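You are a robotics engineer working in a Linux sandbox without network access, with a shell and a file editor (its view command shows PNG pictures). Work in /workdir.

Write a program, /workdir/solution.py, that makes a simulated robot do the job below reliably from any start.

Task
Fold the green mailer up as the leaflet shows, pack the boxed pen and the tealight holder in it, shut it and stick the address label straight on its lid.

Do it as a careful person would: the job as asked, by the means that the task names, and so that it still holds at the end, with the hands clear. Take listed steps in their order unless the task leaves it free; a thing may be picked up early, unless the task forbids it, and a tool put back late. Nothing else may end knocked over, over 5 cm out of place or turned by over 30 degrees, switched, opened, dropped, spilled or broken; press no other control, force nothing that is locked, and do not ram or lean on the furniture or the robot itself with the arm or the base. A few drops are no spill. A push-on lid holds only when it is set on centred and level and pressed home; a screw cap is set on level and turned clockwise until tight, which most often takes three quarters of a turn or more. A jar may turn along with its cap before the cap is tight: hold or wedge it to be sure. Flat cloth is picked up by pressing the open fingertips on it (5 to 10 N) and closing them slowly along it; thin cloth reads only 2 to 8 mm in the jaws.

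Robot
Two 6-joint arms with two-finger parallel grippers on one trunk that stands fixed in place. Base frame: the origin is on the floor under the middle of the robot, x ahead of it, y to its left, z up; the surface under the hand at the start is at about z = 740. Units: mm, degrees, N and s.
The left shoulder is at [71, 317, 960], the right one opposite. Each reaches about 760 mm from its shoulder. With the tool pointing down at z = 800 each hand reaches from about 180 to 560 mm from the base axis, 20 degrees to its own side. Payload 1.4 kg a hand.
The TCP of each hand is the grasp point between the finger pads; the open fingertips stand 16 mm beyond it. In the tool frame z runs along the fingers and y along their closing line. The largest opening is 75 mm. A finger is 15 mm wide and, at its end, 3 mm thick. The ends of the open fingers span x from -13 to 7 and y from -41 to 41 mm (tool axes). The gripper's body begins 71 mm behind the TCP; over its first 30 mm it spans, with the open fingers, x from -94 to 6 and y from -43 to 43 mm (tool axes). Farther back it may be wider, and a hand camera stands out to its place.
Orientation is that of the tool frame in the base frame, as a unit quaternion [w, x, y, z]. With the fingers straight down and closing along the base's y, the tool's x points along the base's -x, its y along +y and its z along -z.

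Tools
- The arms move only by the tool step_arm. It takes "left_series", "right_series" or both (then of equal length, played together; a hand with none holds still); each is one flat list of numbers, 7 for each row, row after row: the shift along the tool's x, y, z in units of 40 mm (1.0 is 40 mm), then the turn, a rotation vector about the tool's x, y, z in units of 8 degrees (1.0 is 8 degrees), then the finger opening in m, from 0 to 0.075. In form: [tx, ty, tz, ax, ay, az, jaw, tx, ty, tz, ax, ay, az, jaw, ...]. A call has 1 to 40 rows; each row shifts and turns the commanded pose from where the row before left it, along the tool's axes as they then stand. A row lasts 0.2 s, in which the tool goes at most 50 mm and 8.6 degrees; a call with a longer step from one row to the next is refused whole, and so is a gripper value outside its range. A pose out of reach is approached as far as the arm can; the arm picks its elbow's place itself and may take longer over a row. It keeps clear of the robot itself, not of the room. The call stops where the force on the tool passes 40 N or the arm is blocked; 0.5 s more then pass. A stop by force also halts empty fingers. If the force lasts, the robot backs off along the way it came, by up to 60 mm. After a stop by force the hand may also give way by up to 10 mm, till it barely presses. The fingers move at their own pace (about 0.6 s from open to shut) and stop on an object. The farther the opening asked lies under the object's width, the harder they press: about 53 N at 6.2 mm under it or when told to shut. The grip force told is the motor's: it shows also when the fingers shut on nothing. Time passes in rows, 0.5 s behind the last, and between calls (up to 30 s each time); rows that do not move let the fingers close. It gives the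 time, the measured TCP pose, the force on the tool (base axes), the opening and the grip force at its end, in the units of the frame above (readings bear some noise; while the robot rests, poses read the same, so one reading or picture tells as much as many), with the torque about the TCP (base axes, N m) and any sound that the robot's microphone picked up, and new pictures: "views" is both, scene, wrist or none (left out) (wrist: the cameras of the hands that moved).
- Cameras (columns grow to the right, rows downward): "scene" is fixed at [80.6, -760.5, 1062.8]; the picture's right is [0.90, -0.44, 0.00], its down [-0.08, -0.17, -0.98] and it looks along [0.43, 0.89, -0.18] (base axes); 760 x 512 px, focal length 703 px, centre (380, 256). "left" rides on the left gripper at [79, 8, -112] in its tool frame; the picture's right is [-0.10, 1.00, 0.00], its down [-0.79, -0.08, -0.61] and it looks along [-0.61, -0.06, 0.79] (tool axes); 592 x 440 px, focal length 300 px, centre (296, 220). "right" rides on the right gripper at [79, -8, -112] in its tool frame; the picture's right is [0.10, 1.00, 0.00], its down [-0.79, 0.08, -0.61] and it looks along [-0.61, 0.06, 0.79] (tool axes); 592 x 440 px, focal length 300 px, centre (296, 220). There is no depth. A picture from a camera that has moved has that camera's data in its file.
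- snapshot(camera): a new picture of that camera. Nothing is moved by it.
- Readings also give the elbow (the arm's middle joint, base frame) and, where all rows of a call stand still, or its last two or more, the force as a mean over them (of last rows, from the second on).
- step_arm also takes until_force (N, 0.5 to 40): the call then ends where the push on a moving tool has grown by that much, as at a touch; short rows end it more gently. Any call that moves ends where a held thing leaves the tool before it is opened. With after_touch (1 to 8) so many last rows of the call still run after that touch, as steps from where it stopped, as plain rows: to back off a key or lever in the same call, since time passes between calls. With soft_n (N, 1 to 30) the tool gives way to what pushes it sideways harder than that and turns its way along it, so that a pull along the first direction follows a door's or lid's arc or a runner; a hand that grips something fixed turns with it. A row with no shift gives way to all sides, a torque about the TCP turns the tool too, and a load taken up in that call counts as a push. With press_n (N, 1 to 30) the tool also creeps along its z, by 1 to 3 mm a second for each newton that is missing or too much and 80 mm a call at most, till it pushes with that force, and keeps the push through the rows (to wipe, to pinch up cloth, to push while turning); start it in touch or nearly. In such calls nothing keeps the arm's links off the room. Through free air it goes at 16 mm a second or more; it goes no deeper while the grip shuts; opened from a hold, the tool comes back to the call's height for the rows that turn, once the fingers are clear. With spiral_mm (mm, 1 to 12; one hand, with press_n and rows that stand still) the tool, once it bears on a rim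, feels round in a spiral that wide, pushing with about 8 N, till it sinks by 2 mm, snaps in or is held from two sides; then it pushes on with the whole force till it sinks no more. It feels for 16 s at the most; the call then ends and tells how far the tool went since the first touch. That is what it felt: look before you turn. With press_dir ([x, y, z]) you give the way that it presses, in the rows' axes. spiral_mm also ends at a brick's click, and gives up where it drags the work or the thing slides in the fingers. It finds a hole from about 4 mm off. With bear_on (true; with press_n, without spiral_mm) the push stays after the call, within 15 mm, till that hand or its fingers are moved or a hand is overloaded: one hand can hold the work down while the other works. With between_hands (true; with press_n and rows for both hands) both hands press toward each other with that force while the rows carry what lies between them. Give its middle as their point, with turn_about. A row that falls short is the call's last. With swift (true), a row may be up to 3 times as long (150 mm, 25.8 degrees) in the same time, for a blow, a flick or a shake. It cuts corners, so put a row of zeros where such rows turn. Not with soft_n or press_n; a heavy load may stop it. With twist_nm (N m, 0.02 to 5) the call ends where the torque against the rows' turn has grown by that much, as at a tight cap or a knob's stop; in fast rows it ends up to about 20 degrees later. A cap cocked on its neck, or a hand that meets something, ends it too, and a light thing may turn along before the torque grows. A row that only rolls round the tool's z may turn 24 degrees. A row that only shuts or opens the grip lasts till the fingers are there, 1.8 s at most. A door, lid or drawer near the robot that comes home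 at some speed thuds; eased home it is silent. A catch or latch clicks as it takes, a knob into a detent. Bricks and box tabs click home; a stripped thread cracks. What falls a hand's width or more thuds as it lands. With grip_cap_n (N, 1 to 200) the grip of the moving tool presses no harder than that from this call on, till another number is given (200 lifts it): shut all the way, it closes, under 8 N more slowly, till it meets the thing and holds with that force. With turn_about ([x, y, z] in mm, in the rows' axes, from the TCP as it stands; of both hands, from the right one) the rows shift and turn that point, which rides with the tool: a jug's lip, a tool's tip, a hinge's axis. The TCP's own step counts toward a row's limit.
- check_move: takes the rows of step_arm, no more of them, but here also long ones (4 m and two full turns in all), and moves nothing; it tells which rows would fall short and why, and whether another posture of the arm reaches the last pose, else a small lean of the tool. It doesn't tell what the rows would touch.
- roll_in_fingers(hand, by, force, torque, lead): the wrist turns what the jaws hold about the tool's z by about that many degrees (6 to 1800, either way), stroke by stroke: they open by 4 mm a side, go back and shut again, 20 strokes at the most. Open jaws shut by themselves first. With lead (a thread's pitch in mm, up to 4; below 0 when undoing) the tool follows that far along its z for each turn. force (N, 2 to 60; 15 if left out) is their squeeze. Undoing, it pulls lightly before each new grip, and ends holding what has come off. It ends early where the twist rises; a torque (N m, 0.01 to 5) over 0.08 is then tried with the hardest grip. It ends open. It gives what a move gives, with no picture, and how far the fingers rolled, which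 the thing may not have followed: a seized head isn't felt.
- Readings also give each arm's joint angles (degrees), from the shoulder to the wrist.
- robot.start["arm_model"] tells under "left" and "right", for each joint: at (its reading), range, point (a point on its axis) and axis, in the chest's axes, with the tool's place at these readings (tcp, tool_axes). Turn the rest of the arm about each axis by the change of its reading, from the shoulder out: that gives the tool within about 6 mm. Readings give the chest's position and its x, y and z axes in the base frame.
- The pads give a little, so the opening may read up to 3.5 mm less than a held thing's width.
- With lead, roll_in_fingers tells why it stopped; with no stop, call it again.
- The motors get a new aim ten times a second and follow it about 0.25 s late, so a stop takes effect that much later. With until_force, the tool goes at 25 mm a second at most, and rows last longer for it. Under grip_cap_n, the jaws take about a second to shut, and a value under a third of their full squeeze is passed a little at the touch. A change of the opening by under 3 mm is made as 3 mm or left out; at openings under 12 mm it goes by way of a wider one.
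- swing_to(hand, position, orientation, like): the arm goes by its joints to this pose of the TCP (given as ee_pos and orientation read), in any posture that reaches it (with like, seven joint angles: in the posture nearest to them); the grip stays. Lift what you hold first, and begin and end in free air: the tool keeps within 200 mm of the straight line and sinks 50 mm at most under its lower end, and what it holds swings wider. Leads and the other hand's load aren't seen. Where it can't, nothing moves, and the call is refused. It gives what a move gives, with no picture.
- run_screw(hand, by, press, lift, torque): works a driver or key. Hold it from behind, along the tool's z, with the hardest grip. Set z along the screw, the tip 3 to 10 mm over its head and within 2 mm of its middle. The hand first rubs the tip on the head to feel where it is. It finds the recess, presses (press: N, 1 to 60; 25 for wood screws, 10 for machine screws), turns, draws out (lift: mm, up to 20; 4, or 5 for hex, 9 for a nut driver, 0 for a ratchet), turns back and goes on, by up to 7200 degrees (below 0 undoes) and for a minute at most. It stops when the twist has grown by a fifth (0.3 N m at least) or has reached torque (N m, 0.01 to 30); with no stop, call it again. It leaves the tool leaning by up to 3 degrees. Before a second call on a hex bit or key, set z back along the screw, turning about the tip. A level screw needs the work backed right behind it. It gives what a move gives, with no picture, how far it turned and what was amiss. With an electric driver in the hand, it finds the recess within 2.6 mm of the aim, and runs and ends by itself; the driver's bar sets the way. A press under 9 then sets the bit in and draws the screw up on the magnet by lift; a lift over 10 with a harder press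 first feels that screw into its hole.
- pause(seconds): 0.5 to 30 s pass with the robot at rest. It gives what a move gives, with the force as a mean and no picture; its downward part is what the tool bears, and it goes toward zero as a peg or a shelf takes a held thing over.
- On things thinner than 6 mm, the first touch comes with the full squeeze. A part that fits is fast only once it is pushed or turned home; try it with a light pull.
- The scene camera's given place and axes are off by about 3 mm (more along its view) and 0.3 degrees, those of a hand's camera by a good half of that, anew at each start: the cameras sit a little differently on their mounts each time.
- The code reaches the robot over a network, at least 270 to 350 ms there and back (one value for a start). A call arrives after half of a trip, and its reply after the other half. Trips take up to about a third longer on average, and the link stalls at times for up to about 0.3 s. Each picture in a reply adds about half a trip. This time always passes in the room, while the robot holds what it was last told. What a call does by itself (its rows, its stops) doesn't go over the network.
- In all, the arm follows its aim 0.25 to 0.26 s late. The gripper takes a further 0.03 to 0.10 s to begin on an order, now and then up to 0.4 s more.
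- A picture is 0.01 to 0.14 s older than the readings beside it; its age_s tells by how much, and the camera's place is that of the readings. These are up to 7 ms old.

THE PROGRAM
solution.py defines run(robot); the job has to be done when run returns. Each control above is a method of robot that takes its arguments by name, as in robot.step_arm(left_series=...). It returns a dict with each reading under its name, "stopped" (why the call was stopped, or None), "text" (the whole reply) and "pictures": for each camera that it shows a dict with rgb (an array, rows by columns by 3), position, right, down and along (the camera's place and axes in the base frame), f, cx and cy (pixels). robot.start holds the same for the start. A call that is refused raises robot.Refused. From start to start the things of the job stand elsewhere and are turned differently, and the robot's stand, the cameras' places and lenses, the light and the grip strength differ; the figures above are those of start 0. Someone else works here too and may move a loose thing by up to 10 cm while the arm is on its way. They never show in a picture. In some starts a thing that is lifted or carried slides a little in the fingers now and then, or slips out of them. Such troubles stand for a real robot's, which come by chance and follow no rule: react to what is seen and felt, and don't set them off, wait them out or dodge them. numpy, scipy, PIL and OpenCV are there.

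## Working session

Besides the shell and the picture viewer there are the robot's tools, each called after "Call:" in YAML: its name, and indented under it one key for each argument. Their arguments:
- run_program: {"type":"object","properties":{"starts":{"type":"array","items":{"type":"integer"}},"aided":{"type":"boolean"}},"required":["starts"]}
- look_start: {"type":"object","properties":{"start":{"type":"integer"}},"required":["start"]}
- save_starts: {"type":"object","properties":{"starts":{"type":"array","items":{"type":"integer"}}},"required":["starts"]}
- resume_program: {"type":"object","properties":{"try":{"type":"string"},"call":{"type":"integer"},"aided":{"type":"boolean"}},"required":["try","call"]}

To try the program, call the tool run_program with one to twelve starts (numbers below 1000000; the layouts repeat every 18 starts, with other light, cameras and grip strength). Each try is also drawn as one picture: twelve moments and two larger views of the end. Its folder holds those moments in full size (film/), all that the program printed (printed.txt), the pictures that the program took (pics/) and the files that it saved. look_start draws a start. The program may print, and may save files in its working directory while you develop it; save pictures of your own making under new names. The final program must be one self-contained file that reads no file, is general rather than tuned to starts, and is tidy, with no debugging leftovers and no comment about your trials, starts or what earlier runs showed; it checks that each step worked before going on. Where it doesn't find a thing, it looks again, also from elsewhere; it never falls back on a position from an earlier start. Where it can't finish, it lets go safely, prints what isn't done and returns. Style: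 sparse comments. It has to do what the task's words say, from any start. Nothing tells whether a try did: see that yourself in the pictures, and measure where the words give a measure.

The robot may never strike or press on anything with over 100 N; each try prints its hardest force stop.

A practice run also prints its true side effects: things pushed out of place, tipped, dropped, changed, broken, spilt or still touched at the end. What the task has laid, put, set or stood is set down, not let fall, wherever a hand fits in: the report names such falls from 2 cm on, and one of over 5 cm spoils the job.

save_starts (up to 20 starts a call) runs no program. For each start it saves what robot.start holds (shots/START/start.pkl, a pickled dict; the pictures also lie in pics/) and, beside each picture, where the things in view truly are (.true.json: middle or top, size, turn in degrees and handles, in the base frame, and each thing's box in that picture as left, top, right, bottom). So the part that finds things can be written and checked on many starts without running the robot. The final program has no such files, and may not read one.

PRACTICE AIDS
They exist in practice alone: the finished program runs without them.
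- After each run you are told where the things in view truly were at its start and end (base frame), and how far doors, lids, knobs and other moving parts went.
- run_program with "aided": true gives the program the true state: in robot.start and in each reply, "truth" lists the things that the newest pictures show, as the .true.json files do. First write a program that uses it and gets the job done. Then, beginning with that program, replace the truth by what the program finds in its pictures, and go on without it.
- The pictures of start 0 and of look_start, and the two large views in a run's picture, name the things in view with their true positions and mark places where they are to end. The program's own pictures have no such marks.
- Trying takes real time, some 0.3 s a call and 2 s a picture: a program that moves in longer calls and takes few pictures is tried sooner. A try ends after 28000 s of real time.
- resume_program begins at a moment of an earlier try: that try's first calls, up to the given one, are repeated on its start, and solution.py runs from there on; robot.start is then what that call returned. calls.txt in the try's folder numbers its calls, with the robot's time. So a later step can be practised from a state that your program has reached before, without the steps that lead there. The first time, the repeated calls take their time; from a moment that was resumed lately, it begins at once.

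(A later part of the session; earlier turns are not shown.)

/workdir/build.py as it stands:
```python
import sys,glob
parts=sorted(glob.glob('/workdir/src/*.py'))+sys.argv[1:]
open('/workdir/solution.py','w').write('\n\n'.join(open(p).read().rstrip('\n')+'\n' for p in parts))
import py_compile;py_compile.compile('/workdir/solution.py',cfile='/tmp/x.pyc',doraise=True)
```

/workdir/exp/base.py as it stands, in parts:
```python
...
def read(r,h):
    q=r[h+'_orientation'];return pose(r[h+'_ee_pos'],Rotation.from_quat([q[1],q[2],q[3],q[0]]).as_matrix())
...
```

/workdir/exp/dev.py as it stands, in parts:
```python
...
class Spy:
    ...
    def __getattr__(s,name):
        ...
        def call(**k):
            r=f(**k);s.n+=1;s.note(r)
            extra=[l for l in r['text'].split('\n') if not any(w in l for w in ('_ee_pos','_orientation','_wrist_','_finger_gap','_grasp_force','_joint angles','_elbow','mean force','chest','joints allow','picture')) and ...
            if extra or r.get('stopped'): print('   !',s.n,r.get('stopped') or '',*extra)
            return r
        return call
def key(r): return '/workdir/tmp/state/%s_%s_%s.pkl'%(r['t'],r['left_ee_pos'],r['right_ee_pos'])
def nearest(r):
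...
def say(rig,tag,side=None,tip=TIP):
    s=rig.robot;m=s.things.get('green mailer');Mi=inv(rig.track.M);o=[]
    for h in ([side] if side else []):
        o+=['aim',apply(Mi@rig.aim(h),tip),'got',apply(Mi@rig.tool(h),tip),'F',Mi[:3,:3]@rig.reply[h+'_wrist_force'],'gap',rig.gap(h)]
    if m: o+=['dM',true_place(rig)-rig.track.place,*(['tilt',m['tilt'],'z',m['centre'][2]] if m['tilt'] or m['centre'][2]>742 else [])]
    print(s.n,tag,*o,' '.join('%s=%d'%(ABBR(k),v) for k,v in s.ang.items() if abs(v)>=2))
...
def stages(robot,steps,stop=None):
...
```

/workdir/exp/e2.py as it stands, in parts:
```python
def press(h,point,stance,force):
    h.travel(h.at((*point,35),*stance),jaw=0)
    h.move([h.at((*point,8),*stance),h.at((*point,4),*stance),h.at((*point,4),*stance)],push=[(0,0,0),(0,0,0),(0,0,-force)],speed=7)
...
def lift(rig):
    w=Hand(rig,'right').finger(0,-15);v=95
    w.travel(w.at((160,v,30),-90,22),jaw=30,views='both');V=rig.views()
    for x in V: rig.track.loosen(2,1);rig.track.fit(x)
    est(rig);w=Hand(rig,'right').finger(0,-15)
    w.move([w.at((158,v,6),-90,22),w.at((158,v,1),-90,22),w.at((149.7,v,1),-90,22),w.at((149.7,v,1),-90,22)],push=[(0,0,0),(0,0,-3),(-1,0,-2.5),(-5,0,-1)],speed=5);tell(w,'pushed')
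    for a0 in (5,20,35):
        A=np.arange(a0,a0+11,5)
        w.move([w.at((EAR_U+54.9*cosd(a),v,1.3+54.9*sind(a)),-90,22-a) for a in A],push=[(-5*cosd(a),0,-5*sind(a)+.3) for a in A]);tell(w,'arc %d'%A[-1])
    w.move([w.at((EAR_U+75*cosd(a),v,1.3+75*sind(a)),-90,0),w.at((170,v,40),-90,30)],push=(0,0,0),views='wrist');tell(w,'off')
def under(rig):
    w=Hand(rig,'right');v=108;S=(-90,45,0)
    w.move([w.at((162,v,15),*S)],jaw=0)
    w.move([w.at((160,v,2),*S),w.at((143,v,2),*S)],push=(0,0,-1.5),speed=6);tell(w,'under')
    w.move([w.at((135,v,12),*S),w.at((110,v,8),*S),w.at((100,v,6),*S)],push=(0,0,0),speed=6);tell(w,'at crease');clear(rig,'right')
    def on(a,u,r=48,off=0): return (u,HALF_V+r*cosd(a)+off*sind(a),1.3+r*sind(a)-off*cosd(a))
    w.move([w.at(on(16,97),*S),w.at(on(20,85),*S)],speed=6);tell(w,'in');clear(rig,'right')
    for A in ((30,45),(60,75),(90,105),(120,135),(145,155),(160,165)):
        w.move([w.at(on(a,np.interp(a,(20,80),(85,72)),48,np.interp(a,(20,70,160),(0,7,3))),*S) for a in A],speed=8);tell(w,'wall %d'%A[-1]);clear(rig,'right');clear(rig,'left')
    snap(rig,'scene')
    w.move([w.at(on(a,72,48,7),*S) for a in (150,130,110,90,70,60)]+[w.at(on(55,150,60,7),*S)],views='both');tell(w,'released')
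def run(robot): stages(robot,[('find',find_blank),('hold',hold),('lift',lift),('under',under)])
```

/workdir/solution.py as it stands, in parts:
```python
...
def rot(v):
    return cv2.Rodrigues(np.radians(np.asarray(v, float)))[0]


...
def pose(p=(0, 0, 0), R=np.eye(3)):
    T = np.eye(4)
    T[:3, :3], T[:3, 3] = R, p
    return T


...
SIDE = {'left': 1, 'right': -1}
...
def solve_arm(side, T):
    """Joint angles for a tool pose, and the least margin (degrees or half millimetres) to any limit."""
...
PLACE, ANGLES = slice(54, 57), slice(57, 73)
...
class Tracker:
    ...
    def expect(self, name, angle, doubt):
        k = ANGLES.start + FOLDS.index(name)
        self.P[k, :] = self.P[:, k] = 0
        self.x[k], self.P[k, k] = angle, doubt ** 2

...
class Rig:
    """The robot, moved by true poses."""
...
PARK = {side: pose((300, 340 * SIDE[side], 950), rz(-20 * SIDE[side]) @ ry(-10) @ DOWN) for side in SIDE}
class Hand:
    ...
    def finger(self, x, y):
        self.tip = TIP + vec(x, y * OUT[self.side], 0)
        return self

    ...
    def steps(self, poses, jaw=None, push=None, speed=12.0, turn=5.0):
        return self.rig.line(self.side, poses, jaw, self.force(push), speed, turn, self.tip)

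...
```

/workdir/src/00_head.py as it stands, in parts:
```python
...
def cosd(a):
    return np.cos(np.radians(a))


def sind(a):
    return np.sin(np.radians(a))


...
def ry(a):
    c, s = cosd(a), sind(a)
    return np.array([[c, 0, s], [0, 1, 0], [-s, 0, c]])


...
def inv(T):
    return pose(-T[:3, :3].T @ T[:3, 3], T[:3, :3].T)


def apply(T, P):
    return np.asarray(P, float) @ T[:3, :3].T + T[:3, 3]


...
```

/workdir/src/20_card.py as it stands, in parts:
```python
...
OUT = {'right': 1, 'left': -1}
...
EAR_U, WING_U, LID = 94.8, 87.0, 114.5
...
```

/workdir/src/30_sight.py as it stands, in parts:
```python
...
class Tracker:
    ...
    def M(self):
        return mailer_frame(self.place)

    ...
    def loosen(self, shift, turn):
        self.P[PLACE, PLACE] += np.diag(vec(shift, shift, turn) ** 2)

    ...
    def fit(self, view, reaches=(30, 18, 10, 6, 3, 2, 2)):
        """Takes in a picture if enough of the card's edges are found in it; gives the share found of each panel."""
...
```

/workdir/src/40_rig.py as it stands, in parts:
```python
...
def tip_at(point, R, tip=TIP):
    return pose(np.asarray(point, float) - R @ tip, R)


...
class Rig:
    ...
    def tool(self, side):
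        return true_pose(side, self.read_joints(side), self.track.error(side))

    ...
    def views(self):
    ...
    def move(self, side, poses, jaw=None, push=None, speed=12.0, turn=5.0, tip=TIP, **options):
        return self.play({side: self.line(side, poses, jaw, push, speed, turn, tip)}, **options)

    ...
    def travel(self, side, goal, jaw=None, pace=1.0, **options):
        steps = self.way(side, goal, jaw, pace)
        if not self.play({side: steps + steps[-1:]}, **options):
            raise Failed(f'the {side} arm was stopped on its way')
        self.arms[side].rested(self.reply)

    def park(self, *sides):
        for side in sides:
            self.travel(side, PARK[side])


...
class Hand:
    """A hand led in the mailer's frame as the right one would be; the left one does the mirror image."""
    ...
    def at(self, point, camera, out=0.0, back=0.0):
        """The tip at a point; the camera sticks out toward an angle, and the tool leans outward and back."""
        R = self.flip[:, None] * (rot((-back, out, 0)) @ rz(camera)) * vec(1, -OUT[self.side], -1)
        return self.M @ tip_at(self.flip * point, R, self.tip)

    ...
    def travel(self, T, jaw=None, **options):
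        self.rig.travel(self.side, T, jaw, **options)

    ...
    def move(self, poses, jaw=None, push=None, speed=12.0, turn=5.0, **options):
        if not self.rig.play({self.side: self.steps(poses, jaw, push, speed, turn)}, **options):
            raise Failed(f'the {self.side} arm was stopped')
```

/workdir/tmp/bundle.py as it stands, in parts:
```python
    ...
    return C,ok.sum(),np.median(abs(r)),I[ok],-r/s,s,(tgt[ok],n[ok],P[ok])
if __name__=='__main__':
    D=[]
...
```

Call:
run_program:
  starts: [3]
  aided: true

```text
start 3: the program ran to its end; ended at 67 s after 18 calls; force stops 0; side effects: ml box is still touched; picture: runs/017_start3/film.png
truly, at the start (base frame, mm): green mailer middle [384.0, -3.0, 741.0], turned -75.0 degrees; boxed pen middle [456.0, 402.0, 758.0], turned -58.0 degrees; green mailer inside top [387.0, -2.0, 743.0], turned -75.0 degrees; tealight holder middle [388.0, 339.0, 759.0], turned -60.0 degrees; address label middle [360.0, -433.0, 815.0], turned -111.0 degrees; green mailer right front ear middle [326.0, -144.0, 741.0], turned to -0.0 degrees (shut 90.0, open 0.0); green mailer front wall middle [294.0, -27.0, 741.0], turned to 0.0 degrees (shut 90.0, open 0.0); green mailer right outer wall middle [418.0, -131.0, 741.0], turned to -0.0 degrees (shut 90.0, open 0.0); green mailer left inner wall middle [330.0, 198.0, 741.0], turned to 0.0 degrees (shut 90.0, open 0.0); green mailer left wall top middle [339.0, 162.0, 741.0], turned to 0.0 degrees (shut 90.0, open 0.0); green mailer right wall top middle [428.0, -168.0, 741.0], turned to 0.0 degrees (shut 90.0, open 0.0); green mailer left outer wall middle [349.0, 126.0, 741.0], turned to -0.0 degrees (shut 90.0, open 0.0); green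 mailer right inner wall middle [437.0, -204.0, 741.0], turned to 0.0 degrees (shut 90.0, open 0.0); green mailer left back ear middle [441.0, 138.0, 741.0], turned to 0.0 degrees (shut 90.0, open 0.0); green mailer left front ear middle [263.0, 91.0, 741.0], turned to -0.0 degrees (shut 90.0, open 0.0); green mailer right back ear middle [504.0, -96.0, 741.0], turned to 0.0 degrees (shut 90.0, open 0.0)
truly, at the end (base frame, mm): green mailer middle [384.0, -3.0, 741.0], turned -75.0 degrees; green mailer inside top [388.0, -2.0, 743.0], turned -75.0 degrees; tealight holder middle [388.0, 339.0, 759.0], turned -60.0 degrees; address label middle [360.0, -433.0, 815.0], turned -111.0 degrees; green mailer front wall middle [294.0, -27.0, 741.0], turned to 0.0 degrees (shut 90.0, open 0.0); green mailer back wall middle [474.0, 21.0, 741.0], turned to -0.0 degrees (shut 90.0, open 0.0); green mailer left front ear middle [264.0, 90.0, 742.0], turned to 0.0 degrees (shut 90.0, open 0.0); green mailer left outer wall middle [350.0, 126.0, 741.0], turned to 0.0 degrees (shut 90.0, open 0.0); green mailer right front ear middle [326.0, -144.0, 742.0], turned to 0.0 degrees (shut 90.0, open 0.0); green mailer right outer wall middle [418.0, -131.0, 741.0], turned to 0.0 degrees (shut 90.0, open 0.0); green mailer left wall top middle [340.0, 162.0, 742.0], turned to -0.0 degrees (shut 90.0, open 0.0); green mailer left back ear middle [442.0, 138.0, 741.0], turned to 0.0 degrees (shut 90.0, open 0.0); green mailer right back ear middle [504.0, -96.0, 741.0], turned to 0.0 degrees (shut 90.0, open 0.0); green mailer right wall top middle [428.0, -168.0, 742.0], turned to -0.0 degrees (shut 90.0, open 0.0); green mailer left inner wall middle [330.0, 198.0, 742.0], turned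 to -0.0 degrees (shut 90.0, open 0.0); green mailer right inner wall middle [438.0, -204.0, 742.0], turned to -0.0 degrees (shut 90.0, open 0.0)
truly, parts that move: green mailer right front ear turns from 90 (shut) to 0 (open) degrees: -0 at the start, -0 to -0 on the way, 0 at the end; green mailer front wall turns from 90 (shut) to 0 (open) degrees: 0 at the start, 0 to 0 on the way, 0 at the end; green mailer right outer wall turns from 90 (shut) to 0 (open) degrees: -0 at the start, -0 to -0 on the way, 0 at the end; green mailer left inner wall turns from 90 (shut) to 0 (open) degrees: 0 at the start, 0 to 0 on the way, -0 at the end; green mailer left wall top turns from 90 (shut) to 0 (open) degrees: 0 at the start, 0 to 0 on the way, -0 at the end; green mailer right wall top turns from 90 (shut) to 0 (open) degrees: 0 at the start, 0 to 0 on the way, -0 at the end; green mailer left outer wall turns from 90 (shut) to 0 (open) degrees: -0 at the start, -0 to -0 on the way, 0 at the end; green mailer right inner wall turns from 90 (shut) to 0 (open) degrees: 0 at the start, 0 to 0 on the way, -0 at the end
gauge [ 6.4 -1.1  0. ]
== find done: call 15 t 61
   ! 16  taken
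18 hold aim [  0. -20.   4.] got [ -1.4 -22.1   3.8] F [ 0.7 -1.5 14.6] gap 0.0 dM [0.  0.  0.3] 
== hold done: call 18 t 67
Traceback (most recent call last):
  File "solution.py", line 919, in stages
    f(rig)
    ~^^^^^
  File "solution.py", line 945, in lift
    w.travel(w.at((160,v,30),-90,22),jaw=30,views='both');V=rig.views()
    ~~~~~~~~^^^^^^^^^^^^^^^^^^^^^^^^^^^^^^^^^^^^^^^^^^^^^
  File "solution.py", line 807, in travel
    self.rig.travel(self.side, T, jaw, **options)
    ~~~~~~~~~~~~~~~^^^^^^^^^^^^^^^^^^^^^^^^^^^^^^
  File "solution.py", line 774, in travel
    steps = self.way(side, goal, jaw, pace)
  File "solution.py", line 765, in way
    postures, steps = self.route(side, goal, jaw), []
                      ~~~~~~~~~~^^^^^^^^^^^^^^^^^
  File "solution.py", line 728, in route
    raise Failed(f'the {side} arm does not reach there')
<run_path>.Failed: the right arm does not reach there
```

```bash
cd /workdir && cat > dry.py <<'E'
"""dry.py [state-file-substring | x,y,yaw:stage] : runs solution.py's stages on a perfect, blind robot (reach check)."""
import sys,pickle,glob,os,numpy as np
sys.path.insert(0,'/workdir');os.makedirs('/tmp/dry',exist_ok=True);os.chdir('/tmp/dry')
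import solution as S
from solution import *
class Fake:
    Refused=RuntimeError
    def __init__(s,T,jaw,t):
        s.T=T;s.jaw=jaw;s.t=t;s.start=s.reply();s.low=99;s.rows=0
    def reply(s):
        r=dict(t=round(s.t,1),stopped=None,text='',pictures={})
        for h in SIDE:
            q=Rotation.from_matrix(s.T[h][:3,:3]).as_quat()
            r.update({h+'_ee_pos':list(s.T[h][:3,3].round(1)),h+'_orientation':[q[3],*q[:3]],h+'_finger_gap':s.jaw[h],h+'_wrist_force':[0,0,0],h+'_grasp_force':0})
        return r
    def step_arm(s,**k):
        for h in SIDE:
            A=np.reshape(k.get(h+'_series',[]),(-1,7))
            for r in A:
                if np.linalg.norm(r[:3])*40>50 or np.linalg.norm(r[3:6])*8>8.6: print('ROW TOO LONG',r)
                s.T[h]=s.T[h]@pose(r[:3]*40,rot(r[3:6]*8));s.jaw[h]=r[6]*1000;s.low=min(s.low,solve_arm(h,s.T[h])[1])
            s.t+=.2*len(A)
        s.t+=1;return s.reply()
    def snapshot(s,**k): return s.reply()
    def pause(s,**k): return s.reply()
def go(steps,place=None,first=None,angles={},quiet=False,state=None):
    f=Fake({h:PARK[h].copy() for h in SIDE},{h:75. for h in SIDE},0.);spy=S.SPY=S.Spy(f);rig=S.RIG=Rig(spy);rig.dry=True
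    if place is not None: rig.track.x[PLACE]=place
    for k,v in angles.items(): rig.track.expect(k,v,2)
    names=[n for n,_ in steps];out=[]
    for n,fn in steps[names.index(first):]:
        f.low=99;t=f.t
        try: fn(rig);out.append('%s %.0f (%.0fs)'%(n,f.low,f.t-t))
        except Failed as e:
            import traceback;tb=[x for x in traceback.extract_tb(sys.exc_info()[2]) if x.name not in('go','line','steps','move','route','way','travel')]
            out.append('%s FAILED %s @%s:%d'%(n,e,tb[-1].name,tb[-1].lineno));break
    print(place,'; '.join(out))
for n in ('say','est','clear','tell','cheat'): setattr(S,n,lambda *a,**k:None)
S.look=lambda rig,*a,**k:[]
if __name__=='__main__':
    for p in sys.argv[2:]: go(S.STEPS,eval(p),sys.argv[1],getattr(S,'DRY_ANGLES',{}))
E
python3 - <<'E'
s=open('/workdir/exp/e2.py').read()
s=s.replace("def run(robot): stages(robot,[('find',find_blank),('hold',hold),('lift',lift),('under',under)])","STEPS=[('find',find_blank),('hold',hold),('lift',lift),('under',under)]\ndef run(robot): stages(robot,STEPS)")
s=s.replace("-90,22)","-90,22,-18)").replace("-90,22-a)","-90,22-a,-18-a/4)").replace("-90,0)","-90,0,-28)").replace("-90,30)","-90,30,-18)").replace("finger(0,-15)","finger(4,-15)").replace("S=(-90,45,0)","S=(-90,45,-8)")
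open('/workdir/exp/e2.py','w').write(s)
E
python3 build.py exp/dev.py exp/e2.py; python3 dry.py hold 390,-4,-75 390,0,-90 330,0,-90 330,-120,-90 330,100,-90
```

```text
Traceback (most recent call last):
  File "/workdir/dry.py", line 41, in <module>
    for p in sys.argv[2:]: go(S.STEPS,eval(p),sys.argv[1],getattr(S,'DRY_ANGLES',{}))
                           ~~^^^^^^^^^^^^^^^^^^^^^^^^^^^^^^^^^^^^^^^^^^^^^^^^^^^^^^^^
  File "/workdir/dry.py", line 33, in go
    try: fn(rig);out.append('%s %.0f (%.0fs)'%(n,f.low,f.t-t))
         ~~^^^^^
  File "/workdir/solution.py", line 952, in lift
    w.move([w.at((EAR_U+75*cosd(a),v,1.3+75*sind(a)),-90,0,-28),w.at((170,v,40),-90,30,-18)],push=(0,0,0),views='wrist');tell(w,'off')
                                ^
NameError: name 'a' is not defined. Did you mean: 'A'?
```

```bash
cd /workdir && sed -i 's/w.move(\[w.at((EAR_U+75/a=45;w.move([w.at((EAR_U+75/' exp/e2.py && python3 build.py exp/dev.py exp/e2.py; python3 dry.py hold 390,-4,-75 390,0,-90 330,0,-90 330,-120,-90 330,100,-90
```

```text
(390, -4, -75) hold 32 (6s); lift 30 (16s); under 2 (24s)
(390, 0, -90) hold 33 (6s); lift 33 (16s); under 43 (24s)
(330, 0, -90) hold 33 (6s); lift 34 (16s); under 43 (24s)
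(330, -120, -90) hold 30 (7s); lift 34 (15s); under 42 (24s)
(330, 100, -90) hold 22 (6s); lift 29 (16s); under 47 (24s)
```

Call:
resume_program:
  try: "017_start3"
  call: 18
  aided: true

```text
start 3: the program ran to its end; ended at 107 s after 18 calls; force stops 0; side effects: ml box is still touched; picture: runs/018_start3/film.png
truly, at the start (base frame, mm): green mailer middle [384.0, -3.0, 741.0], turned -75.0 degrees; boxed pen middle [456.0, 402.0, 758.0], turned -58.0 degrees; green mailer inside top [387.0, -2.0, 743.0], turned -75.0 degrees; tealight holder middle [388.0, 339.0, 759.0], turned -60.0 degrees; address label middle [360.0, -433.0, 815.0], turned -111.0 degrees; green mailer right front ear middle [326.0, -144.0, 741.0], turned to -0.0 degrees (shut 90.0, open 0.0); green mailer front wall middle [294.0, -27.0, 741.0], turned to 0.0 degrees (shut 90.0, open 0.0); green mailer right outer wall middle [418.0, -131.0, 741.0], turned to -0.0 degrees (shut 90.0, open 0.0); green mailer left inner wall middle [330.0, 198.0, 741.0], turned to 0.0 degrees (shut 90.0, open 0.0); green mailer left wall top middle [339.0, 162.0, 741.0], turned to 0.0 degrees (shut 90.0, open 0.0); green mailer right wall top middle [428.0, -168.0, 741.0], turned to 0.0 degrees (shut 90.0, open 0.0); green mailer left outer wall middle [349.0, 126.0, 741.0], turned to -0.0 degrees (shut 90.0, open 0.0); green mailer right inner wall middle [437.0, -204.0, 741.0], turned to 0.0 degrees (shut 90.0, open 0.0); green mailer left back ear middle [441.0, 138.0, 741.0], turned to 0.0 degrees (shut 90.0, open 0.0); green mailer left front ear middle [263.0, 91.0, 741.0], turned to -0.0 degrees (shut 90.0, open 0.0); green mailer right back ear middle [504.0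, -96.0, 741.0], turned to 0.0 degrees (shut 90.0, open 0.0)
truly, at the end (base frame, mm): green mailer middle [385.0, -1.0, 741.0], turned -74.0 degrees; boxed pen middle [456.0, 402.0, 758.0], turned -58.0 degrees; green mailer inside top [389.0, 0.0, 743.0], turned -74.0 degrees; tealight holder middle [388.0, 339.0, 759.0], turned -60.0 degrees; address label middle [360.0, -433.0, 815.0], turned -111.0 degrees; green mailer front wall middle [295.0, -27.0, 742.0], turned to 0.2 degrees (shut 90.0, open 0.0); green mailer right back ear middle [507.0, -92.0, 742.0], turned to 1.7 degrees (shut 90.0, open 0.0); green mailer right wall top middle [433.0, -165.0, 742.0], turned to -0.0 degrees (shut 90.0, open 0.0); green mailer right outer wall middle [422.0, -129.0, 742.0], turned to 0.0 degrees (shut 90.0, open 0.0); green mailer right inner wall middle [443.0, -201.0, 742.0], turned to -0.0 degrees (shut 90.0, open 0.0); green mailer right lid wing middle [595.0, -57.0, 742.0], turned to 0.0 degrees (shut 90.0, open 0.0); green mailer back wall middle [475.0, 25.0, 741.0], turned to -0.0 degrees (shut 90.0, open 0.0); green mailer left front ear middle [262.0, 90.0, 742.0], turned to 0.0 degrees (shut 90.0, open 0.0); green mailer left outer wall middle [348.0, 127.0, 742.0], turned to 0.0 degrees (shut 90.0, open 0.0); green mailer right front ear middle [331.0, -143.0, 742.0], turned to 0.0 degrees (shut 90.0, open 0.0); green mailer left wall top middle [337.0, 163.0, 742.0], turned to -0.0 degrees (shut 90.0, open 0.0)
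truly, parts that move: green mailer right front ear turns from 90 (shut) to 0 (open) degrees: -0 at the start, -0 to -0 on the way, 0 at the end; green mailer front wall turns from 90 (shut) to 0 (open) degrees: 0 at the start, 0 to 0.2 on the way, 0.2 at the end; green mailer right outer wall turns from 90 (shut) to 0 (open) degrees: -0 at the start, -0 to -0 on the way, 0 at the end; green mailer left inner wall turns from 90 (shut) to 0 (open) degrees: 0 at the start, 0 to 0 on the way, -0 at the end; green mailer left wall top turns from 90 (shut) to 0 (open) degrees: 0 at the start, 0 to 0 on the way, -0 at the end; green mailer right wall top turns from 90 (shut) to 0 (open) degrees: 0 at the start, 0 to 0 on the way, -0 at the end; green mailer left outer wall turns from 90 (shut) to 0 (open) degrees: -0 at the start, -0 to -0 on the way, 0 at the end; green mailer right inner wall turns from 90 (shut) to 0 (open) degrees: 0 at the start, 0 to 0 on the way, -0 at the end
resume 67.1_[35 off 0.3
    est-true [ 0.1  1.  -0.1] 
20 pushed aim [149.7  95.    1. ] got [143.9  92.5   1.3] F [ 1.6 -8.6  2.7] gap 30.3 dM [-0.1  1.   1.1] 
21 arc 15 aim [147.8  95.   15.5] got [143.8  93.4  10.8] F [ 3.5 -0.5  1.3] gap 30.3 dM [-0.1  1.   1.1] Rbe=10
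22 arc 30 aim [142.3  95.   28.8] got [123.2  88.5  19.5] F [-0.1 -0.5 -1.5] gap 30.0 dM [0.9 1.  1.1] 
23 arc 45 aim [133.6  95.   40.1] got [122.   88.4  29.7] F [0.8 1.1 1.8] gap 30.0 dM [0.9 1.  1.1] 
24 off aim [170.  95.  40.] got [172.   95.2  40.4] F [-1.5 -9.1  0.4] gap 30.0 dM [0.9 1.  1.1] 
== lift done: call 24 t 83
26 under aim [143. 108.   2.] got [154.4 109.    2.6] F [ 3.   4.6 -0.2] gap 0.0 dM [0.9 1.  1.1] 
27 at crease aim [100. 108.   6.] got [104.8 109.1   5.6] F [ 2.2  3.3 -0.2] gap 0.0 dM [0.9 1.  1.1] 
     near  f+:Rbe=3 f-:Rbe=0
28 in aim [ 85.  104.1  17.7] got [ 85.8 102.5  14.3] F [1.8 1.  0.8] gap 0.0 dM [0.9 1.  1.1] 
     near 
29 wall 45 aim [79.6 95.4 32.8] got [81.1 94.7 30.5] F [ 0.7  3.  -1.8] gap 0.0 dM [0.9 1.  1.1] 
     near 
     near  f+:base=-1 f-:base=-1
30 wall 75 aim [73.1 78.  45.9] got [73.9 77.5 43.9] F [ 1.7  8.1 -1.7] gap 0.0 dM [0.9 1.  1.1] 
     near 
     near  f+:base=-1 f-:base=-1
31 wall 105 aim [72.  51.8 49.1] got [73.1 52.1 47.6] F [ 1.4  6.1 -1. ] gap 0.0 dM [0.9 1.  1.1] 
     near 
     near  f+:base=-1 f-:base=-1
32 wall 135 aim [72.  28.  38.1] got [72.7 27.6 36.3] F [ 1.2  7.6 -2.3] gap 0.0 dM [0.9 1.  1.1] 
     near 
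     near  f+:base=-1 f-:base=-1
33 wall 155 aim [72.  16.9 24.5] got [73.  15.7 21.6] F [ 0.1 -5.5  1.4] gap 0.0 dM [0.9 1.  1.1] 
     near 
     near  f+:base=-1 f-:base=-1
34 wall 165 aim [72.  13.4 16.6] got [72.5 12.1 14.7] F [-0.  -3.9  1. ] gap 0.0 dM [0.9 1.  1.1] 
     near 
     near  f+:base=-1 f-:base=-1
   ! 35  taken
36 released aim [150.   99.1  46.4] got [151.1  97.8  45.5] F [-1.1 -7.7  1.2] gap 0.0 dM [0.9 1.  1.1] 
== under done: call 36 t 107
```

```bash
cd /workdir && cat >> exp/e2.py <<'E'
def probe(rig,side,ear,lean,back,co,N,cam=-90,fx=0,jaw=30,step=4,fy=None):
    v=95 if ear=='back' else -92;name=side+' '+ear+' ear'
    mk=lambda:Hand(rig,side).finger(fx,-jaw/2 if fy is None else fy)
    w=mk();w.travel(w.at((160,v,30),cam,lean,back),jaw=jaw,views='both')
    rig.track.loosen(2,1)
    for x in rig.views(): rig.track.fit(x)
    w=mk();S=(cam,lean,back)
    w.move([w.at((158,v,6),*S),w.at((158,v,1),*S),w.at((149.7,v,1),*S),w.at((149.7,v,1),*S)],push=[(0,0,0),(0,0,-3),(-1,0,-2.5),(-N,0,-1.5)],speed=5)
    o=[]
    def note(a):
        th=rig.robot.ang[name];t=rig.robot.things['green mailer '+name];P=apply(inv(w.M)@rig.tool(side),w.tip)*w.flip-(EAR_U,v,1.3)
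        o.append('%d:%.1f r%.1f t%.1f v%.0f'%(a,th,P[0]*cosd(th)+P[2]*sind(th),P[2]*cosd(th)-P[0]*sind(th),P[1]));return th
    last=note(0);R0=w.at((149.7,v,1.3),*S)
    for a in range(step,50,step):
        R=w.M[:3,:3]@ry(-a*co*OUT[side])@w.M[:3,:3].T@R0[:3,:3]
        w.move([tip_at(apply(w.M,w.flip*(EAR_U+54.9*cosd(a),v,1.3+54.9*sind(a))),R,w.tip)],push=(-N*cosd(a),0,-N*sind(a)+.3))
        th=note(a)
        if th<last-3 or (a>12 and th<2): break
        last=th
    w.move([w.at((EAR_U+75*cosd(a),v,12+75*sind(a)),cam,lean/2,back),w.at((170,v,50),*S)],push=(0,0,0),views='wrist')
    print(name,lean,back,co,N,cam,'rest',rig.robot.ang[name],' | '.join(o))
def probes(rig):
    probe(rig,'right','back',22,-18,.7,4,fx=4)
    probe(rig,'right','front',22,0,1,4)
    h=Hand(rig,'left');h.move([h.at((0,-20,4),-20,15,-35),h.at((0,-20,40),-20,15,-35)],push=(0,0,0));rig.park('left')
    press(Hand(rig,'right'),(0,-20),(-20,15,-35),14)
    probe(rig,'left','back',22,0,.7,4)
    probe(rig,'left','front',20,0,.7,4,cam=0,jaw=0,fx=-6,fy=0)
STEPS=[('find',find_blank),('hold',hold),('probes',probes)]
E
python3 build.py exp/dev.py exp/e2.py; python3 dry.py hold 390,-4,-75 2>&1 | tail -3 | cut -c1-200
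```

```text
    th=rig.robot.ang[name];t=rig.robot.things['green mailer '+name];P=apply(inv(w.M)@rig.tool(side),w.tip)*w.flip-(EAR_U,v,1.3)
       ~~~~~~~~~~~~~^^^^^^
KeyError: 'right back ear'
```

```bash
cd /workdir && python3 - <<'E'
s=open('exp/e2.py').read()
s=s.replace("th=rig.robot.ang[name];t=rig.robot.things['green mailer '+name];","th=rig.robot.ang.get(name,a);").replace("'rest',rig.robot.ang[name]","'rest',rig.robot.ang.get(name)")
open('exp/e2.py','w').write(s)
E
python3 build.py exp/dev.py exp/e2.py; python3 dry.py hold 390,-4,-75 2>&1 | tail -1 | cut -c1-200
```

```text
(390, -4, -75) hold 32 (6s); probes 19 (105s)
```

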